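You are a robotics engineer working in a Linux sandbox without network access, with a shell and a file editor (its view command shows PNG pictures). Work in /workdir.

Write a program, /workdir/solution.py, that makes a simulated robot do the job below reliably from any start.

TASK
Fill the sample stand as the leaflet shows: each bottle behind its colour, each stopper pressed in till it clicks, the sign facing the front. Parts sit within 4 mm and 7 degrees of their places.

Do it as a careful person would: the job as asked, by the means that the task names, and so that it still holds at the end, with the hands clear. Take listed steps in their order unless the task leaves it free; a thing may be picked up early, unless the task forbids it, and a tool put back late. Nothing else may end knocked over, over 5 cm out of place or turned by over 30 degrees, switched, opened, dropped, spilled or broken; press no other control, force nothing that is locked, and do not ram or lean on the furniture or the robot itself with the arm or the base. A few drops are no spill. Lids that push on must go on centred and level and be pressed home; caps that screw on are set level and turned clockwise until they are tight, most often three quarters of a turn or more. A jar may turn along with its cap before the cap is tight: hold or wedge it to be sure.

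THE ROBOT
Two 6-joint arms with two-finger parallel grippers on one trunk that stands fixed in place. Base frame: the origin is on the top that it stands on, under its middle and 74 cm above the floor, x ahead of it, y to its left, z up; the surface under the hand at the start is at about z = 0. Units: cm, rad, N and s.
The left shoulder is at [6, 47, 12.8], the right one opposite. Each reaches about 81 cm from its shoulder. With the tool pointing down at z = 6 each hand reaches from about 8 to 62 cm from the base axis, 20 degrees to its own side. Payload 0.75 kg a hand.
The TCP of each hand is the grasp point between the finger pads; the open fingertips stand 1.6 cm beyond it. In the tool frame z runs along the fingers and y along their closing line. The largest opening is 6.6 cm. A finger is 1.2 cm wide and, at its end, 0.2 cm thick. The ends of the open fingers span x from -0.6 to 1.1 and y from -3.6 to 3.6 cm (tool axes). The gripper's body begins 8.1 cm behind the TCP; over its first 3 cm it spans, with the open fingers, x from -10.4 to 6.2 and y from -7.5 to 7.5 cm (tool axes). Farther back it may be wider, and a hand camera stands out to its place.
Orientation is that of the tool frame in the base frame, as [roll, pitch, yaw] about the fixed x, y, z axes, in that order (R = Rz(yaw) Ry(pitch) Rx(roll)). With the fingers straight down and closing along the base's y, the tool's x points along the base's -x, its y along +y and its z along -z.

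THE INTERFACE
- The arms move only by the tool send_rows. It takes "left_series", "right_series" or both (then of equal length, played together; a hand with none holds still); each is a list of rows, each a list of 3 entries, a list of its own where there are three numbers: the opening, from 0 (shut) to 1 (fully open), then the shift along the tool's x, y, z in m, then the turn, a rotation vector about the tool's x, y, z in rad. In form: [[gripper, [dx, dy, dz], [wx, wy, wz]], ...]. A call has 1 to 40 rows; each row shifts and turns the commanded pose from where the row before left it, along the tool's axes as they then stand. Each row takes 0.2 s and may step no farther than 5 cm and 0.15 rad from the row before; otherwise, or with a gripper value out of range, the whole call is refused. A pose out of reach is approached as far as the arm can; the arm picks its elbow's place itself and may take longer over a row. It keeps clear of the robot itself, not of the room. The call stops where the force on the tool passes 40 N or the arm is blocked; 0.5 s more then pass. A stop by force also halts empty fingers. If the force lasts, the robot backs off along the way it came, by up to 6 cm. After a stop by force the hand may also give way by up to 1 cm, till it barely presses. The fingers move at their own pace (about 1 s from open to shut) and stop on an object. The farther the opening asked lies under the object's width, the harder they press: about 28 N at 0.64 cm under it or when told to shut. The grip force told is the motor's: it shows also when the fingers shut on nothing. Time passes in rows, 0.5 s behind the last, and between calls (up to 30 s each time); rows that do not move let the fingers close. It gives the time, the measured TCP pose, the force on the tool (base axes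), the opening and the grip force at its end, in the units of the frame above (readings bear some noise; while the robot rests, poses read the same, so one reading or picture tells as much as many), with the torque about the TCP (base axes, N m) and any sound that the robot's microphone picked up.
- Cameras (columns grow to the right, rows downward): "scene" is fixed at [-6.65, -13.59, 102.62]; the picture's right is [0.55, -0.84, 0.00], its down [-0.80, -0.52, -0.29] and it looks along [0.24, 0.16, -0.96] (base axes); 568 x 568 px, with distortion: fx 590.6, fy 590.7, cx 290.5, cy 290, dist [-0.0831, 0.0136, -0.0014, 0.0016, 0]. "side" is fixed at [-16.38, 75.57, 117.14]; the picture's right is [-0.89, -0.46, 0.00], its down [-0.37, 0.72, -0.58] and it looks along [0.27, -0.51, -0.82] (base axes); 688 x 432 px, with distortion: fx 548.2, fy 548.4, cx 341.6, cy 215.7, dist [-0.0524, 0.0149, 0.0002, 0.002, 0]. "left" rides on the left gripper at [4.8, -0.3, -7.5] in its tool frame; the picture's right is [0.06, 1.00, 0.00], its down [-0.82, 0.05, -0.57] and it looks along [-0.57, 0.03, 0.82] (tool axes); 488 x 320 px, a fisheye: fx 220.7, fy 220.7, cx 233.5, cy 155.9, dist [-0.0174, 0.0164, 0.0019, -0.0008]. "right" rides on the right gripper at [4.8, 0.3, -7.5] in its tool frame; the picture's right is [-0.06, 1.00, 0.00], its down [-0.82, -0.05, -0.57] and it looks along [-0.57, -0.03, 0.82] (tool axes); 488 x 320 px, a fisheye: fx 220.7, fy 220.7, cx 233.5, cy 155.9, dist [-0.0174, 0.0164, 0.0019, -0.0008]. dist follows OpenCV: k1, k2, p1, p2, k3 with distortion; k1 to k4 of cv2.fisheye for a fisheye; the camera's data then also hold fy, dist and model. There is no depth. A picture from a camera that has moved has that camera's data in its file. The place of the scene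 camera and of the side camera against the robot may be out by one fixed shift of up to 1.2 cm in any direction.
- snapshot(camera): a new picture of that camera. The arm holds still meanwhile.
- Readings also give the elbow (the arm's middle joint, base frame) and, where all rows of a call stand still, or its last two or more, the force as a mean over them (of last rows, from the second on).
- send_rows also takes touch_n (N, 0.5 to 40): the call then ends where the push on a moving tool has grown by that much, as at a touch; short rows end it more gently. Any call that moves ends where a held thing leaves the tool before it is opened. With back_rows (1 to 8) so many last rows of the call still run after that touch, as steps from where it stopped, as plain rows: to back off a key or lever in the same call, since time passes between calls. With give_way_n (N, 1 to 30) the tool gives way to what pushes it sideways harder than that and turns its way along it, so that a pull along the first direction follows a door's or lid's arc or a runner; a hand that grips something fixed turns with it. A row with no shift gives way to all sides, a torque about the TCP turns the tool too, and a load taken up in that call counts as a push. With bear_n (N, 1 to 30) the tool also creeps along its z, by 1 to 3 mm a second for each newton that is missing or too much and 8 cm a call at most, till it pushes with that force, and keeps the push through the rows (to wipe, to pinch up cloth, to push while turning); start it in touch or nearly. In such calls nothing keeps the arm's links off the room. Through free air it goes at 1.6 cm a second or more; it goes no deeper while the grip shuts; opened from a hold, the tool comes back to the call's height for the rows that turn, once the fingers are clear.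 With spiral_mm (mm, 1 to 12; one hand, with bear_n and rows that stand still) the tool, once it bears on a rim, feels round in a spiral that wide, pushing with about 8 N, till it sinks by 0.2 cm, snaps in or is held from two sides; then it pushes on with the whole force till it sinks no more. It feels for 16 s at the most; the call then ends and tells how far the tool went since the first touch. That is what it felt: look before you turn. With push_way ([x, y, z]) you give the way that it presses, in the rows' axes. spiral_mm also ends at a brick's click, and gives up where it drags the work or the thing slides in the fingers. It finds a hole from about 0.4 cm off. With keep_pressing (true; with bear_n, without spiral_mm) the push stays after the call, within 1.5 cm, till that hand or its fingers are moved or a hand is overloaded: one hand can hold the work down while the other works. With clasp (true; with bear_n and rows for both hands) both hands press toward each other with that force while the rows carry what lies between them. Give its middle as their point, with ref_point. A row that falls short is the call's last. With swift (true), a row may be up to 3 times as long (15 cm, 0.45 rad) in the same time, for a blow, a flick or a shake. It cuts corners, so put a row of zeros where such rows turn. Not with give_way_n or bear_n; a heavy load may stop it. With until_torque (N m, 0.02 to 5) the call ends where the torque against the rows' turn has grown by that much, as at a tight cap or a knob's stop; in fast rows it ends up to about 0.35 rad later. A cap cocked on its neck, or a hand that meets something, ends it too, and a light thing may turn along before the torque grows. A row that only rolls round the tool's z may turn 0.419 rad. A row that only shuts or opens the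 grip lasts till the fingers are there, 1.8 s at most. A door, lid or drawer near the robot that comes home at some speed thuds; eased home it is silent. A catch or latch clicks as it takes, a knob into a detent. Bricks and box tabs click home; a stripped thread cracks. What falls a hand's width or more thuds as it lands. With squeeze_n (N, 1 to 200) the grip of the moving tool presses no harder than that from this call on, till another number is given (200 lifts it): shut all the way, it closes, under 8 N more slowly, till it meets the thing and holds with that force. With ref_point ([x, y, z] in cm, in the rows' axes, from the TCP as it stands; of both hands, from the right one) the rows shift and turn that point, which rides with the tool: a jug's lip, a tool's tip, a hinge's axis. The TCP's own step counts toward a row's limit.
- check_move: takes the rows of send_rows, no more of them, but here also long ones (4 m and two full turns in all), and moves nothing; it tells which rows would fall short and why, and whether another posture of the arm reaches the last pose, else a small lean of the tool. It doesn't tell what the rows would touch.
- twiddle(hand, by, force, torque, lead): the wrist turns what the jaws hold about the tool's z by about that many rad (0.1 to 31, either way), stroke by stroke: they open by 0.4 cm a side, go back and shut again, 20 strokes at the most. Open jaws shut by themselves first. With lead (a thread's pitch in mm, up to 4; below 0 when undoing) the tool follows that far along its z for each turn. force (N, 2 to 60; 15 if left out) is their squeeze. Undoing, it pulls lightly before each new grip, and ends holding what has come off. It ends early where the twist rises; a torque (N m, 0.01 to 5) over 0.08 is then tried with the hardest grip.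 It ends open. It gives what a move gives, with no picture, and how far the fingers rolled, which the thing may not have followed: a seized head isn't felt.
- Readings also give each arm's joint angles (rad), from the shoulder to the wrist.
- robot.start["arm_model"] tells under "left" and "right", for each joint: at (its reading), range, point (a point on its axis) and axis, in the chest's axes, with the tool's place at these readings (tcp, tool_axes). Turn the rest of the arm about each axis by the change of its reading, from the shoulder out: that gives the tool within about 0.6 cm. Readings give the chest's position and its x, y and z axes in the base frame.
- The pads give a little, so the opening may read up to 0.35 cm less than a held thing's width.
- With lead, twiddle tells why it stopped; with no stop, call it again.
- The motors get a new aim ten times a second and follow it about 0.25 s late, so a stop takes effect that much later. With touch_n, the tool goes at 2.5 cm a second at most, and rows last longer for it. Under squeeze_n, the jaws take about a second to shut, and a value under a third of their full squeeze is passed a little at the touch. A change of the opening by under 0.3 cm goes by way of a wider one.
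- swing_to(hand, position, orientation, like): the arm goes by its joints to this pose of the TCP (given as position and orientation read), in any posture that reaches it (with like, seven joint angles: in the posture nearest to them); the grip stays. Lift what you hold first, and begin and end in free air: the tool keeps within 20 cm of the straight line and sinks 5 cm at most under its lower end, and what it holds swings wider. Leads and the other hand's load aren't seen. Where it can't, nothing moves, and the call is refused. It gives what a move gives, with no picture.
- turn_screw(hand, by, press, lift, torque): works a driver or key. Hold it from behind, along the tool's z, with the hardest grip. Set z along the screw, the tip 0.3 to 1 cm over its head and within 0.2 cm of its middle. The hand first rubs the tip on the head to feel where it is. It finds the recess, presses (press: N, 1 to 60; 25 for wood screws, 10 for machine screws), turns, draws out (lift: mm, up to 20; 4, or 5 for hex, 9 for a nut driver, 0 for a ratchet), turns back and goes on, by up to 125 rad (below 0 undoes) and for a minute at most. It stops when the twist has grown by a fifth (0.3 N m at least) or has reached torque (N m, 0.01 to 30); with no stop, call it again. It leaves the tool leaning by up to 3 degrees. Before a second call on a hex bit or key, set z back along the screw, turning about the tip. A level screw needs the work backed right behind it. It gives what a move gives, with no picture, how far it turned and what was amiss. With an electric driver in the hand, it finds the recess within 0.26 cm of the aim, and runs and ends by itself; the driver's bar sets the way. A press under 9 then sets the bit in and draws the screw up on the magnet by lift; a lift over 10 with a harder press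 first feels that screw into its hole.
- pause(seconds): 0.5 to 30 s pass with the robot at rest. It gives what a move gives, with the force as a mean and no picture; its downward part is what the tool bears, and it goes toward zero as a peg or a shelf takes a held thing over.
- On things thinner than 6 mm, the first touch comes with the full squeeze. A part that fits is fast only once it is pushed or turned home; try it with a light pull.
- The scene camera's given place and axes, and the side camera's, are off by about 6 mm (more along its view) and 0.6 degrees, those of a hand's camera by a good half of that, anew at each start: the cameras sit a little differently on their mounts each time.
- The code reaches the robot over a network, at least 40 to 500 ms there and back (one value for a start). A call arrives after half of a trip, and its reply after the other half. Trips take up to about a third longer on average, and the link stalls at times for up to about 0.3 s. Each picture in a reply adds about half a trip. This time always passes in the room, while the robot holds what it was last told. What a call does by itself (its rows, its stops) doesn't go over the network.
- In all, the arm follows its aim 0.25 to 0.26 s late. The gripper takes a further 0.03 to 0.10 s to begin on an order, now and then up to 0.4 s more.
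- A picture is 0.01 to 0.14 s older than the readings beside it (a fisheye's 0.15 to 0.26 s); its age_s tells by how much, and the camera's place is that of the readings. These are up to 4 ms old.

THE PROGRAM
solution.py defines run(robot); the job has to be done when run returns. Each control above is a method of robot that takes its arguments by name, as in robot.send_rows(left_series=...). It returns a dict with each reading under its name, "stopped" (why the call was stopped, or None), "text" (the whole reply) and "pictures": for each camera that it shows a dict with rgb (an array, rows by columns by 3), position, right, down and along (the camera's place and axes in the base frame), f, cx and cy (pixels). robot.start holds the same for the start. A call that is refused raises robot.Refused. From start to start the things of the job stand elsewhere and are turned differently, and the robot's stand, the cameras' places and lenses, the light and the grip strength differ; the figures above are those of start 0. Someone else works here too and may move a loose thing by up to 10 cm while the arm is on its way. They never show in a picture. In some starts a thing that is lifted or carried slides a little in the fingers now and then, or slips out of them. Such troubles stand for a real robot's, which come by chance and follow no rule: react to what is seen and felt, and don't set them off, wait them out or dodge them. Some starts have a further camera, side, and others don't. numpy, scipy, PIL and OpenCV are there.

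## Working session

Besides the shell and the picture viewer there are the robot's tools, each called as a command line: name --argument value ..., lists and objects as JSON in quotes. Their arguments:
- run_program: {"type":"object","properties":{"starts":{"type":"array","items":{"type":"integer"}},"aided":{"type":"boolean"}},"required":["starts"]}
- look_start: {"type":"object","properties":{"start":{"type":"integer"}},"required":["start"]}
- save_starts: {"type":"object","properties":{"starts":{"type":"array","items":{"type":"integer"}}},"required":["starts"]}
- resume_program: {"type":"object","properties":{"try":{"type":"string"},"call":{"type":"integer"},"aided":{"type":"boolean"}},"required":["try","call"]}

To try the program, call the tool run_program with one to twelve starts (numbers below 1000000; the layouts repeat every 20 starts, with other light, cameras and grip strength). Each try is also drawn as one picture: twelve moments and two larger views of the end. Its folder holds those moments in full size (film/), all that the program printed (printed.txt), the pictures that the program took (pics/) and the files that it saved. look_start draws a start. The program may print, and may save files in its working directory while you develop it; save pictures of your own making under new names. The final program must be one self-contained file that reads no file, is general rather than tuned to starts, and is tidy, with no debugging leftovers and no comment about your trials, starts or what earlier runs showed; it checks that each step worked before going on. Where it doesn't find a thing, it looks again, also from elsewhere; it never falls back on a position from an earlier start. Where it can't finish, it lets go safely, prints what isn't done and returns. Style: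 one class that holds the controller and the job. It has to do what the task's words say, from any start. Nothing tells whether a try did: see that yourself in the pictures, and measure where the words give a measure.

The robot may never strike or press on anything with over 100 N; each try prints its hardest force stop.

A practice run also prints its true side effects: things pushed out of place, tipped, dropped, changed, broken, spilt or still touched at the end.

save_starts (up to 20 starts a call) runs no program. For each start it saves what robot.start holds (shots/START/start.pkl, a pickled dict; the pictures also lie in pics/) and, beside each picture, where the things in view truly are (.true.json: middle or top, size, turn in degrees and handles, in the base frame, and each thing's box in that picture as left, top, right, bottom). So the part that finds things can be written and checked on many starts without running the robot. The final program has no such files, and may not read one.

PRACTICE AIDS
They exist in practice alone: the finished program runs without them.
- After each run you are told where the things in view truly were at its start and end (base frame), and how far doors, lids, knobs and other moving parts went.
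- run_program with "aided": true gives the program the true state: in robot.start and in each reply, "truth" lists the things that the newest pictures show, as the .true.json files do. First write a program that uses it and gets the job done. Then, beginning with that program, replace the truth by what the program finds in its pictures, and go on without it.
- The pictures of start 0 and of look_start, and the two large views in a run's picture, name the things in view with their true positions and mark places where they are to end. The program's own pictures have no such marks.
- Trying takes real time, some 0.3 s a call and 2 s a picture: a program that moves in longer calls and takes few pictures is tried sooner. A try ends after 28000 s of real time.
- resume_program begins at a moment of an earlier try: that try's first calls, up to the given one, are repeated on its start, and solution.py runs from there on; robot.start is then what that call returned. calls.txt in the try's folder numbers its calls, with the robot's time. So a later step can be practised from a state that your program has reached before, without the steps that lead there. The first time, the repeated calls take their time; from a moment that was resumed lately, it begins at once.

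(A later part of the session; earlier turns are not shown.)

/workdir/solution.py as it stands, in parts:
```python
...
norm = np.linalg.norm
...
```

run_program --starts '[700,701,702,703,707,708,709,710,717,731]'

```text
start 700: the program ran to its end; ended at 988 s after 561 calls; force stops 0; side effects: none; picture: runs/041_start700/film.png
truly, at the start (base frame, cm): sample stand middle [22.5, 5.5, 2.0], turned -115.0 degrees; root bottle middle [38.9, 39.2, 4.1], turned 3.0 degrees; ginger bottle middle [24.3, 48.9, 4.1], turned 22.0 degrees; turmeric bottle middle [28.4, 29.1, 4.1], turned -13.0 degrees; galangal bottle middle [3.0, 29.1, 4.1], turned -30.0 degrees; cinnamon bottle middle [12.3, 27.1, 4.1], turned -13.0 degrees; clove bottle middle [36.7, 32.4, 4.1], turned 65.0 degrees; market sign middle [32.0, -27.0, 7.7], turned -90.0 degrees; cork stopper middle [15.2, -21.5, 2.0], turned -90.0 degrees; cork stopper middle [20.8, -21.5, 2.0], turned -90.0 degrees; cork stopper middle [15.2, -27.0, 2.0], turned -90.0 degrees; cork stopper middle [20.8, -27.0, 2.0], turned -90.0 degrees; cork stopper middle [15.2, -32.5, 2.0], turned -90.0 degrees; cork stopper middle [20.8, -32.5, 2.0], turned -90.0 degrees; stand leaflet middle [52.1, 3.3, 13.3], turned -88.0 degrees
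truly, at the end (base frame, cm): sample stand middle [22.5, 5.5, 2.0], turned -115.0 degrees; root bottle middle [27.4, 17.5, 5.5], turned -86.0 degrees; ginger bottle middle [25.3, 12.9, 5.5], turned -83.0 degrees; turmeric bottle middle [23.1, 8.0, 5.5], turned -68.0 degrees; galangal bottle middle [20.9, 3.3, 5.5], turned -25.0 degrees; cinnamon bottle middle [18.7, -1.3, 5.5], turned -40.0 degrees; clove bottle middle [16.7, -6.1, 5.5], turned -19.0 degrees; market sign middle [26.0, 3.8, 9.3], turned -115.0 degrees; cork stopper middle [16.7, -6.1, 9.8], turned -85.0 degrees; cork stopper middle [18.7, -1.3, 9.8], turned -58.0 degrees; cork stopper middle [20.9, 3.3, 9.8], turned -86.0 degrees; cork stopper middle [23.1, 8.0, 9.8], turned -85.0 degrees; cork stopper middle [25.3, 12.9, 9.8], turned 35.0 degrees; cork stopper middle [27.4, 17.5, 9.8], turned -93.0 degrees
trouble: the right arm was stopped: out of reach
trouble: stopper 5 has slipped out of the fingers
the stand is filled

start 701: the program ran to its end; ended at 954 s after 482 calls; force stops 0; side effects: none; picture: runs/041_start701/film.png
truly, at the start (base frame, cm): sample stand middle [29.7, 1.1, 2.0], turned -96.0 degrees; root bottle middle [38.4, 45.9, 4.1], turned -26.0 degrees; ginger bottle middle [23.7, 48.6, 4.1], turned -9.0 degrees; turmeric bottle middle [28.4, 23.4, 4.1], turned -7.0 degrees; galangal bottle middle [14.6, 34.5, 4.1], turned -17.0 degrees; cinnamon bottle middle [35.0, 26.8, 4.1], turned -34.0 degrees; clove bottle middle [31.6, 35.0, 4.1], turned 45.0 degrees; market sign middle [42.0, -27.0, 7.7], turned -90.0 degrees; cork stopper middle [25.2, -21.5, 2.0], turned -90.0 degrees; cork stopper middle [30.8, -21.5, 2.0], turned -90.0 degrees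; cork stopper middle [25.2, -27.0, 2.0], turned -90.0 degrees; cork stopper middle [30.8, -27.0, 2.0], turned -90.0 degrees; cork stopper middle [25.2, -32.5, 2.0], turned -90.0 degrees; cork stopper middle [30.8, -32.5, 2.0], turned -90.0 degrees; stand leaflet middle [51.4, 19.5, 13.3], turned -96.0 degrees
truly, at the end (base frame, cm): sample stand middle [29.5, 1.5, 2.0], turned -97.0 degrees; root bottle middle [30.3, 14.5, 5.5], turned -78.0 degrees; ginger bottle middle [29.9, 9.3, 5.5], turned -91.0 degrees; turmeric bottle middle [29.3, 4.1, 5.5], turned -74.0 degrees; galangal bottle middle [28.5, -1.1, 5.5], turned 112.0 degrees; cinnamon bottle middle [28.0, -6.1, 5.5], turned -102.0 degrees; clove bottle middle [27.5, -11.4, 5.5], turned 31.0 degrees; market sign middle [32.9, 1.1, 9.3], turned -97.0 degrees; cork stopper middle [27.5, -11.4, 9.8], turned -81.0 degrees; cork stopper middle [28.0, -6.1, 9.8], turned -97.0 degrees; cork stopper middle [28.5, -1.1, 9.8], turned -67.0 degrees; cork stopper middle [29.3, 4.1, 9.8], turned -67.0 degrees; cork stopper middle [29.9, 9.3, 9.8], turned -82.0 degrees; cork stopper middle [30.3, 14.5, 9.8], turned -119.0 degrees
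the stand is filled

start 702: the program ran to its end; ended at 849 s after 381 calls; force stops 0; side effects: none; picture: runs/041_start702/film.png
truly, at the start (base frame, cm): sample stand middle [28.9, 1.0, 2.0], turned -5.0 degrees; root bottle middle [27.6, 46.4, 4.1], turned 3.0 degrees; ginger bottle middle [28.9, 39.0, 4.1], turned 9.0 degrees; turmeric bottle middle [29.0, 12.4, 4.1], turned 34.0 degrees; galangal bottle middle [21.3, 25.2, 4.1], turned -13.0 degrees; cinnamon bottle middle [41.3, 16.6, 4.1], turned -168.0 degrees; clove bottle middle [48.0, 34.2, 4.1], turned -9.0 degrees; market sign middle [47.0, -32.0, 7.7], turned -90.0 degrees; cork stopper middle [30.2, -26.5, 2.0], turned -90.0 degrees; cork stopper middle [35.8, -26.5, 2.0], turned -90.0 degrees; cork stopper middle [30.2, -32.0, 2.0], turned -90.0 degrees; cork stopper middle [35.8, -32.0, 2.0], turned -90.0 degrees; cork stopper middle [30.2, -37.5, 2.0], turned -90.0 degrees; cork stopper middle [35.8, -37.5, 2.0], turned -90.0 degrees; stand leaflet middle [64.3, -2.9, 13.3], turned -86.0 degrees
truly, at the end (base frame, cm): sample stand middle [29.0, 1.0, 2.0], turned -5.0 degrees; root bottle middle [15.9, 1.4, 5.5], turned -31.0 degrees; ginger bottle middle [21.1, 1.1, 5.5], turned 5.0 degrees; turmeric bottle middle [26.4, 0.6, 5.5], turned 74.0 degrees; galangal bottle middle [31.5, 0.3, 5.5], turned 28.0 degrees; cinnamon bottle middle [36.8, -0.3, 5.5], turned -129.0 degrees; clove bottle middle [41.9, -0.6, 5.5], turned -13.0 degrees; market sign middle [29.1, 4.5, 9.3], turned -5.0 degrees; cork stopper middle [41.9, -0.6, 9.8], turned -79.0 degrees; cork stopper middle [36.8, -0.3, 9.8], turned -79.0 degrees; cork stopper middle [31.5, 0.3, 9.8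], turned -94.0 degrees; cork stopper middle [26.4, 0.6, 9.8], turned -125.0 degrees; cork stopper middle [21.1, 1.1, 9.8], turned -79.0 degrees; cork stopper middle [15.9, 1.4, 9.8], turned -35.0 degrees
the stand is filled

start 703: the program ran to its end; ended at 800 s after 338 calls; force stops 0; side effects: none; picture: runs/041_start703/film.png
truly, at the start (base frame, cm): sample stand middle [30.7, 2.4, 2.0], turned 130.0 degrees; root bottle middle [38.9, 45.1, 4.1], turned -3.0 degrees; ginger bottle middle [26.1, 38.0, 4.1], turned -34.0 degrees; turmeric bottle middle [42.7, 27.5, 4.1], turned 0.0 degrees; galangal bottle middle [33.1, 38.1, 4.1], turned -22.0 degrees; cinnamon bottle middle [31.0, 26.4, 4.1], turned -19.0 degrees; clove bottle middle [40.2, 36.9, 4.1], turned 7.0 degrees; market sign middle [47.0, -32.0, 7.7], turned -90.0 degrees; cork stopper middle [30.2, -26.5, 2.0], turned -90.0 degrees; cork stopper middle [35.8, -26.5, 2.0], turned -90.0 degrees; cork stopper middle [30.2, -32.0, 2.0], turned -90.0 degrees; cork stopper middle [35.8, -32.0, 2.0], turned -90.0 degrees; cork stopper middle [30.2, -37.5, 2.0], turned -90.0 degrees; cork stopper middle [35.8, -37.5, 2.0], turned -90.0 degrees; stand leaflet middle [58.7, 14.5, 13.3], turned -96.0 degrees
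truly, at the end (base frame, cm): sample stand middle [30.7, 2.4, 2.0], turned 130.0 degrees; root bottle middle [39.6, -7.2, 5.5], turned -24.0 degrees; ginger bottle middle [36.2, -3.3, 5.5], turned -69.0 degrees; turmeric bottle middle [32.9, 0.7, 5.5], turned -35.0 degrees; galangal bottle middle [29.5, 4.6, 5.5], turned -72.0 degrees; cinnamon bottle middle [26.3, 8.8, 5.5], turned -38.0 degrees; clove bottle middle [22.8, 12.8, 5.5], turned -43.0 degrees; market sign middle [28.0, 0.0, 9.3], turned 130.0 degrees; cork stopper middle [22.8, 12.8, 9.8], turned 10.0 degrees; cork stopper middle [26.3, 8.8, 9.8], turned -19.0 degrees; cork stopper middle [29.5, 4.6, 9.8], turned -5.0 degrees; cork stopper middle [32.9, 0.7, 9.8], turned -5.0 degrees; cork stopper middle [36.2, -3.3, 9.8], turned -5.0 degrees; cork stopper middle [39.6, -7.2, 9.8], turned -80.0 degrees
the stand is filled

start 707: the program ran to its end; ended at 880 s after 499 calls; force stops 0; side effects: none; picture: runs/041_start707/film.png
truly, at the start (base frame, cm): sample stand middle [27.3, 13.9, 2.0], turned -86.0 degrees; root bottle middle [41.3, 53.4, 4.1], turned 3.0 degrees; ginger bottle middle [15.8, 58.1, 4.1], turned -10.0 degrees; turmeric bottle middle [34.3, 38.7, 4.1], turned 0.0 degrees; galangal bottle middle [20.1, 35.3, 4.1], turned -19.0 degrees; cinnamon bottle middle [23.0, 44.0, 4.1], turned 2.0 degrees; clove bottle middle [30.8, 45.1, 4.1], turned -157.0 degrees; market sign middle [42.0, -17.0, 7.7], turned -90.0 degrees; cork stopper middle [25.2, -11.5, 2.0], turned -90.0 degrees; cork stopper middle [30.8, -11.5, 2.0], turned -90.0 degrees; cork stopper middle [25.2, -17.0, 2.0], turned -90.0 degrees; cork stopper middle [30.8, -17.0, 2.0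], turned -90.0 degrees; cork stopper middle [25.2, -22.5, 2.0], turned -90.0 degrees; cork stopper middle [30.8, -22.5, 2.0], turned -90.0 degrees; stand leaflet middle [53.9, 24.4, 13.3], turned -100.0 degrees
truly, at the end (base frame, cm): sample stand middle [27.3, 13.9, 2.0], turned -86.0 degrees; root bottle middle [25.9, 26.8, 5.5], turned -52.0 degrees; ginger bottle middle [26.2, 21.6, 5.5], turned -126.0 degrees; turmeric bottle middle [26.6, 16.5, 5.5], turned -57.0 degrees; galangal bottle middle [26.9, 11.3, 5.5], turned -60.0 degrees; cinnamon bottle middle [27.3, 6.1, 5.5], turned -70.0 degrees; clove bottle middle [27.7, 0.8, 5.5], turned 117.0 degrees; market sign middle [30.9, 14.1, 9.3], turned -86.0 degrees; cork stopper middle [27.7, 0.8, 9.8], turned -86.0 degrees; cork stopper middle [27.3, 6.1, 9.8], turned -71.0 degrees; cork stopper middle [26.9, 11.3, 9.8], turned -56.0 degrees; cork stopper middle [26.6, 16.5, 9.8], turned -27.0 degrees; cork stopper middle [26.2, 21.6, 9.8], turned -11.0 degrees; cork stopper middle [25.9, 26.8, 9.8], turned -12.0 degrees
the stand is filled

start 708: the program ran to its end; ended at 1101 s after 574 calls; force stops 0; side effects: none; picture: runs/041_start708/film.png
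truly, at the start (base frame, cm): sample stand middle [25.8, 5.8, 2.0], turned -97.0 degrees; root bottle middle [37.4, 54.3, 4.1], turned 17.0 degrees; ginger bottle middle [25.5, 53.8, 4.1], turned -6.0 degrees; turmeric bottle middle [28.1, 37.7, 4.1], turned -6.0 degrees; galangal bottle middle [8.8, 33.4, 4.1], turned 40.0 degrees; cinnamon bottle middle [18.3, 35.8, 4.1], turned -11.0 degrees; clove bottle middle [22.7, 43.5, 4.1], turned -84.0 degrees; market sign middle [37.0, -22.0, 7.7], turned -90.0 degrees; cork stopper middle [20.2, -16.5, 2.0], turned -90.0 degrees; cork stopper middle [25.8, -16.5, 2.0], turned -90.0 degrees; cork stopper middle [20.2, -22.0, 2.0], turned -90.0 degrees; cork stopper middle [25.8, -22.0, 2.0], turned -90.0 degrees; cork stopper middle [20.2, -27.5, 2.0], turned -90.0 degrees; cork stopper middle [25.8, -27.5, 2.0], turned -90.0 degrees; stand leaflet middle [51.5, 23.4, 13.3], turned -83.0 degrees
truly, at the end (base frame, cm): sample stand middle [25.8, 5.8, 2.0], turned -97.0 degrees; root bottle middle [26.9, 18.7, 5.5], turned -46.0 degrees; ginger bottle middle [26.2, 13.6, 5.5], turned -104.0 degrees; turmeric bottle middle [25.5, 8.4, 5.5], turned -57.0 degrees; galangal bottle middle [24.9, 3.2, 5.5], turned 34.0 degrees; cinnamon bottle middle [24.3, -1.9, 5.5], turned -63.0 degrees; clove bottle middle [23.5, -7.1, 5.5], turned -89.0 degrees; market sign middle [29.4, 5.4, 9.3], turned -98.0 degrees; cork stopper middle [23.5, -7.1, 9.8], turned -67.0 degrees; cork stopper middle [24.3, -1.9, 9.8], turned -83.0 degrees; cork stopper middle [24.9, 3.2, 9.8], turned -85.0 degrees; cork stopper middle [25.5, 8.4, 9.8], turned -100.0 degrees; cork stopper middle [26.2, 13.6, 9.8], turned -103.0 degrees; cork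 stopper middle [26.9, 18.7, 9.8], turned -109.0 degrees
trouble: the right hand does not come to rest on its mark
the stand is filled

start 709: the program ran to its end; ended at 855 s after 426 calls; force stops 0; side effects: none; picture: runs/041_start709/film.png
truly, at the start (base frame, cm): sample stand middle [30.7, -11.7, 2.0], turned 144.0 degrees; root bottle middle [43.2, 27.8, 4.1], turned -21.0 degrees; ginger bottle middle [20.1, 37.3, 4.1], turned 37.0 degrees; turmeric bottle middle [33.5, 19.7, 4.1], turned -39.0 degrees; galangal bottle middle [15.7, 26.5, 4.1], turned 80.0 degrees; cinnamon bottle middle [37.3, 6.0, 4.1], turned -157.0 degrees; clove bottle middle [35.0, 32.8, 4.1], turned 4.0 degrees; market sign middle [42.0, -37.0, 7.7], turned -90.0 degrees; cork stopper middle [25.2, -31.5, 2.0], turned -90.0 degrees; cork stopper middle [30.8, -31.5, 2.0], turned -90.0 degrees; cork stopper middle [25.2, -37.0, 2.0], turned -90.0 degrees; cork stopper middle [30.8, -37.0, 2.0], turned -90.0 degrees; cork stopper middle [25.2, -42.5, 2.0], turned -90.0 degrees; cork stopper middle [30.8, -42.5, 2.0], turned -90.0 degrees; stand leaflet middle [59.4, -2.5, 13.3], turned -90.0 degrees
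truly, at the end (base frame, cm): sample stand middle [30.6, -11.6, 2.0], turned 144.0 degrees; root bottle middle [41.7, -18.7, 5.5], turned 139.0 degrees; ginger bottle middle [37.3, -15.6, 5.5], turned -149.0 degrees; turmeric bottle middle [33.2, -12.6, 5.5], turned -85.0 degrees; galangal bottle middle [28.9, -9.7, 5.5], turned 60.0 degrees; cinnamon bottle middle [24.7, -6.7, 5.5], turned -163.0 degrees; clove bottle middle [20.4, -3.5, 5.5], turned -31.0 degrees; market sign middle [28.6, -14.5, 9.3], turned 144.0 degrees; cork stopper middle [20.4, -3.5, 9.8], turned -35.0 degrees; cork stopper middle [24.7, -6.7, 9.8], turned -51.0 degrees; cork stopper middle [28.9, -9.7, 9.8], turned -5.0 degrees; cork stopper middle [33.2, -12.6, 9.8], turned -51.0 degrees; cork stopper middle [37.3, -15.6, 9.8], turned -110.0 degrees; cork stopper middle [41.7, -18.7, 9.8], turned -141.0 degrees
trouble: sign is not under the fingers
the stand is filled

start 710: the program ran to its end; ended at 938 s after 424 calls; force stops 0; side effects: none; picture: runs/041_start710/film.png
truly, at the start (base frame, cm): sample stand middle [31.9, 17.4, 2.0], turned 19.0 degrees; root bottle middle [48.7, 56.2, 4.1], turned -47.0 degrees; ginger bottle middle [22.6, 52.0, 4.1], turned -1.0 degrees; turmeric bottle middle [26.0, 32.3, 4.1], turned -24.0 degrees; galangal bottle middle [42.4, 34.4, 4.1], turned -15.0 degrees; cinnamon bottle middle [35.1, 41.0, 4.1], turned -32.0 degrees; clove bottle middle [40.1, 50.8, 4.1], turned 27.0 degrees; market sign middle [47.0, -17.0, 7.7], turned -90.0 degrees; cork stopper middle [30.2, -11.5, 2.0], turned -90.0 degrees; cork stopper middle [35.8, -11.5, 2.0], turned -90.0 degrees; cork stopper middle [30.2, -17.0, 2.0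], turned -90.0 degrees; cork stopper middle [35.8, -17.0, 2.0], turned -90.0 degrees; cork stopper middle [30.2, -22.5, 2.0], turned -90.0 degrees; cork stopper middle [35.8, -22.5, 2.0], turned -90.0 degrees; stand leaflet middle [64.5, 19.9, 13.3], turned -92.0 degrees
truly, at the end (base frame, cm): sample stand middle [31.8, 17.7, 2.0], turned 18.0 degrees; root bottle middle [19.7, 13.2, 5.5], turned -131.0 degrees; ginger bottle middle [24.6, 14.6, 5.5], turned -28.0 degrees; turmeric bottle middle [29.4, 16.3, 5.5], turned 9.0 degrees; galangal bottle middle [34.4, 17.8, 5.5], turned 3.0 degrees; cinnamon bottle middle [39.5, 19.4, 5.5], turned -14.0 degrees; clove bottle middle [44.5, 21.0, 5.5], turned 31.0 degrees; market sign middle [30.7, 21.1, 9.3], turned 18.0 degrees; cork stopper middle [44.5, 21.0, 9.8], turned -12.0 degrees; cork stopper middle [39.5, 19.4, 9.8], turned -28.0 degrees; cork stopper middle [34.4, 17.8, 9.8], turned -66.0 degrees; cork stopper middle [29.4, 16.3, 9.8], turned -80.0 degrees; cork stopper middle [24.6, 14.6, 9.8], turned -50.0 degrees; cork stopper middle [19.7, 13.2, 9.8], turned -27.0 degrees
the stand is filled

start 717: the program ran to its end; ended at 998 s after 488 calls; force stops 0; side effects: none; picture: runs/041_start717/film.png
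truly, at the start (base frame, cm): sample stand middle [35.6, 4.4, 2.0], turned -111.0 degrees; root bottle middle [50.3, 49.7, 4.1], turned -14.0 degrees; ginger bottle middle [19.7, 42.0, 4.1], turned -32.0 degrees; turmeric bottle middle [33.5, 25.5, 4.1], turned 8.0 degrees; galangal bottle middle [35.4, 32.0, 4.1], turned 4.0 degrees; cinnamon bottle middle [19.0, 27.0, 4.1], turned 153.0 degrees; clove bottle middle [41.9, 36.5, 4.1], turned 108.0 degrees; market sign middle [47.0, -27.0, 7.7], turned -90.0 degrees; cork stopper middle [30.2, -21.5, 2.0], turned -90.0 degrees; cork stopper middle [35.8, -21.5, 2.0], turned -90.0 degrees; cork stopper middle [30.2, -27.0, 2.0], turned -90.0 degrees; cork stopper middle [35.8, -27.0, 2.0], turned -90.0 degrees; cork stopper middle [30.2, -32.5, 2.0], turned -90.0 degrees; cork stopper middle [35.8, -32.5, 2.0], turned -90.0 degrees; stand leaflet middle [62.9, 20.6, 13.3], turned -102.0 degrees
truly, at the end (base frame, cm): sample stand middle [35.3, 4.7, 2.0], turned -112.0 degrees; root bottle middle [39.6, 17.0, 5.5], turned -49.0 degrees; ginger bottle middle [37.6, 12.1, 5.5], turned -99.0 degrees; turmeric bottle middle [35.7, 7.4, 5.5], turned -15.0 degrees; galangal bottle middle [33.7, 2.6, 5.5], turned -78.0 degrees; cinnamon bottle middle [31.8, -2.3, 5.5], turned 102.0 degrees; clove bottle middle [29.9, -7.1, 5.5], turned 62.0 degrees; market sign middle [38.5, 3.4, 9.3], turned -112.0 degrees; cork stopper middle [29.9, -7.1, 9.8], turned -82.0 degrees; cork stopper middle [31.8, -2.3, 9.8], turned -98.0 degrees; cork stopper middle [33.7, 2.6, 9.8], turned -51.0 degrees; cork stopper middle [35.7, 7.4, 9.8], turned -10.0 degrees; cork stopper middle [37.6, 12.1, 9.8], turned -105.0 degrees; cork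 stopper middle [39.6, 17.0, 9.8], turned -119.0 degrees
the stand is filled

start 731: the program ran to its end; ended at 866 s after 419 calls; force stops 0; side effects: none; picture: runs/041_start731/film.png
truly, at the start (base frame, cm): sample stand middle [30.1, 2.7, 2.0], turned -147.0 degrees; root bottle middle [52.4, 32.6, 4.1], turned -4.0 degrees; ginger bottle middle [21.1, 39.8, 4.1], turned 14.0 degrees; turmeric bottle middle [42.1, 25.7, 4.1], turned 66.0 degrees; galangal bottle middle [32.5, 33.7, 4.1], turned 57.0 degrees; cinnamon bottle middle [34.7, 24.7, 4.1], turned -130.0 degrees; clove bottle middle [46.4, 32.4, 4.1], turned 23.0 degrees; market sign middle [47.0, -32.0, 7.7], turned -90.0 degrees; cork stopper middle [30.2, -26.5, 2.0], turned -90.0 degrees; cork stopper middle [35.8, -26.5, 2.0], turned -90.0 degrees; cork stopper middle [30.2, -32.0, 2.0], turned -90.0 degrees; cork stopper middle [35.8, -32.0, 2.0], turned -90.0 degrees; cork stopper middle [30.2, -37.5, 2.0], turned -90.0 degrees; cork stopper middle [35.8, -37.5, 2.0], turned -90.0 degrees; stand leaflet middle [60.5, 0.0, 13.3], turned -90.0 degrees
truly, at the end (base frame, cm): sample stand middle [30.0, 3.1, 2.0], turned -148.0 degrees; root bottle middle [40.7, 10.4, 5.5], turned -31.0 degrees; ginger bottle middle [36.3, 7.7, 5.5], turned -148.0 degrees; turmeric bottle middle [31.9, 5.0, 5.5], turned 67.0 degrees; galangal bottle middle [27.5, 2.2, 5.5], turned 90.0 degrees; cinnamon bottle middle [23.1, -0.5, 5.5], turned 145.0 degrees; clove bottle middle [18.6, -3.4, 5.5], turned -91.0 degrees; market sign middle [32.0, 0.1, 9.3], turned -148.0 degrees; cork stopper middle [18.6, -3.4, 9.8], turned -73.0 degrees; cork stopper middle [23.1, -0.5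, 9.8], turned -90.0 degrees; cork stopper middle [27.5, 2.2, 9.8], turned -58.0 degrees; cork stopper middle [31.9, 5.0, 9.8], turned -28.0 degrees; cork stopper middle [36.3, 7.7, 9.8], turned -88.0 degrees; cork stopper middle [40.7, 10.4, 9.8], turned -89.0 degrees
the stand is filled
```

```bash
cd /workdir && cat > /tmp/meas.py <<'E'
import numpy as np
D={700:((22.5,5.5,-115),[(27.4,17.5),(25.3,12.9),(23.1,8.0),(20.9,3.3),(18.7,-1.3),(16.7,-6.1)],(26.0,3.8,-115)),
701:((29.5,1.5,-97),[(30.3,14.5),(29.9,9.3),(29.3,4.1),(28.5,-1.1),(28.0,-6.1),(27.5,-11.4)],(32.9,1.1,-97)),
702:((29.0,1.0,-5),[(15.9,1.4),(21.1,1.1),(26.4,.6),(31.5,.3),(36.8,-.3),(41.9,-.6)],(29.1,4.5,-5)),
703:((30.7,2.4,130),[(39.6,-7.2),(36.2,-3.3),(32.9,.7),(29.5,4.6),(26.3,8.8),(22.8,12.8)],(28.0,0.0,130)),
707:((27.3,13.9,-86),[(25.9,26.8),(26.2,21.6),(26.6,16.5),(26.9,11.3),(27.3,6.1),(27.7,.8)],(30.9,14.1,-86)),
708:((25.8,5.8,-97),[(26.9,18.7),(26.2,13.6),(25.5,8.4),(24.9,3.2),(24.3,-1.9),(23.5,-7.1)],(29.4,5.4,-98)),
709:((30.6,-11.6,144),[(41.7,-18.7),(37.3,-15.6),(33.2,-12.6),(28.9,-9.7),(24.7,-6.7),(20.4,-3.5)],(28.6,-14.5,144)),
710:((31.8,17.7,18),[(19.7,13.2),(24.6,14.6),(29.4,16.3),(34.4,17.8),(39.5,19.4),(44.5,21.0)],(30.7,21.1,18)),
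717:((35.3,4.7,-112),[(39.6,17.0),(37.6,12.1),(35.7,7.4),(33.7,2.6),(31.8,-2.3),(29.9,-7.1)],(38.5,3.4,-112)),
731:((30.0,3.1,-148),[(40.7,10.4),(36.3,7.7),(31.9,5.0),(27.5,2.2),(23.1,-.5),(18.6,-3.4)],(32.0,.1,-148))}
for s,((x,y,a),B,S) in D.items():
    r=np.radians(a); R=np.array([[np.cos(r),-np.sin(r)],[np.sin(r),np.cos(r)]])
    e=np.linalg.norm((np.array(B)-(x,y))@R-np.c_[5.2*(np.arange(6)-2.5),[-.6]*6],axis=1)
    print(s,'worst bottle %.1f mm'%(10*e.max()),'sign %.1f mm'%(10*np.linalg.norm((np.array(S[:2])-(x,y))@R-(0,3.61))),'%d deg'%(S[2]-a))
E
python /tmp/meas.py; cmp solution.py runs/041_start700/solution.py && echo "solution.py is the one that ran"; awk 'length>120' solution.py | wc -l; grep -nE "open\(|import |truth|pickle|imwrite|np\.save|^class " solution.py
```

```text
700 worst bottle 2.5 mm sign 2.9 mm 0 deg
701 worst bottle 1.9 mm sign 1.9 mm 0 deg
702 worst bottle 1.7 mm sign 2.4 mm 0 deg
703 worst bottle 1.8 mm sign 1.0 mm 0 deg
707 worst bottle 1.3 mm sign 0.5 mm 0 deg
708 worst bottle 1.4 mm sign 0.4 mm -1 deg
709 worst bottle 2.4 mm sign 1.2 mm 0 deg
710 worst bottle 2.1 mm sign 0.4 mm 0 deg
717 worst bottle 1.1 mm sign 1.6 mm 0 deg
731 worst bottle 1.3 mm sign 1.1 mm 0 deg
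solution.py is the one that ran
0
9:from itertools import islice
11:import cv2
12:import numpy as np
13:from scipy.spatial.transform import Rotation
804:class SampleStandJob:
```

View /workdir/runs/041_start700/film.png

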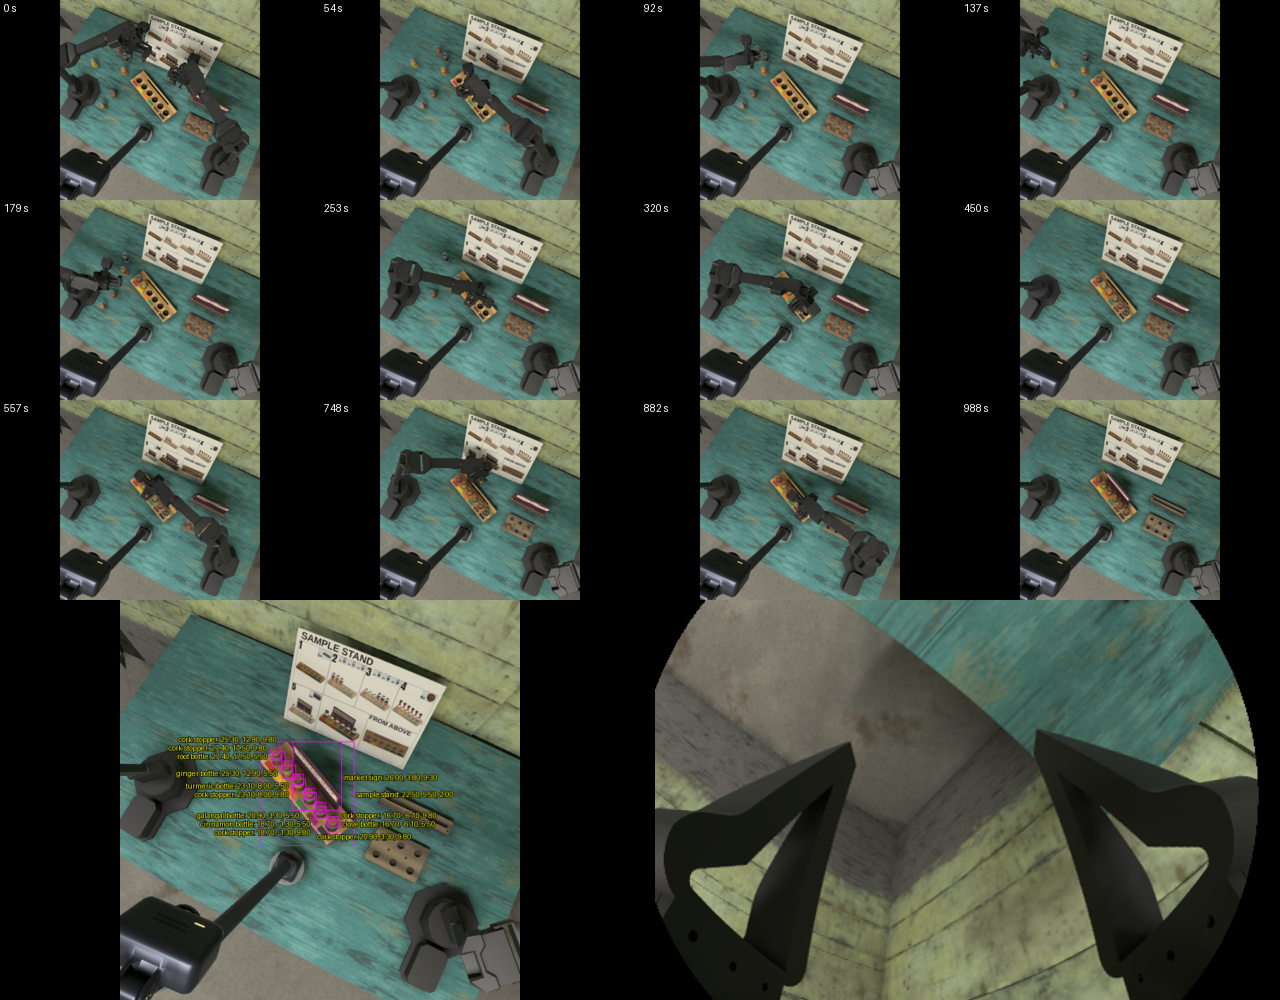

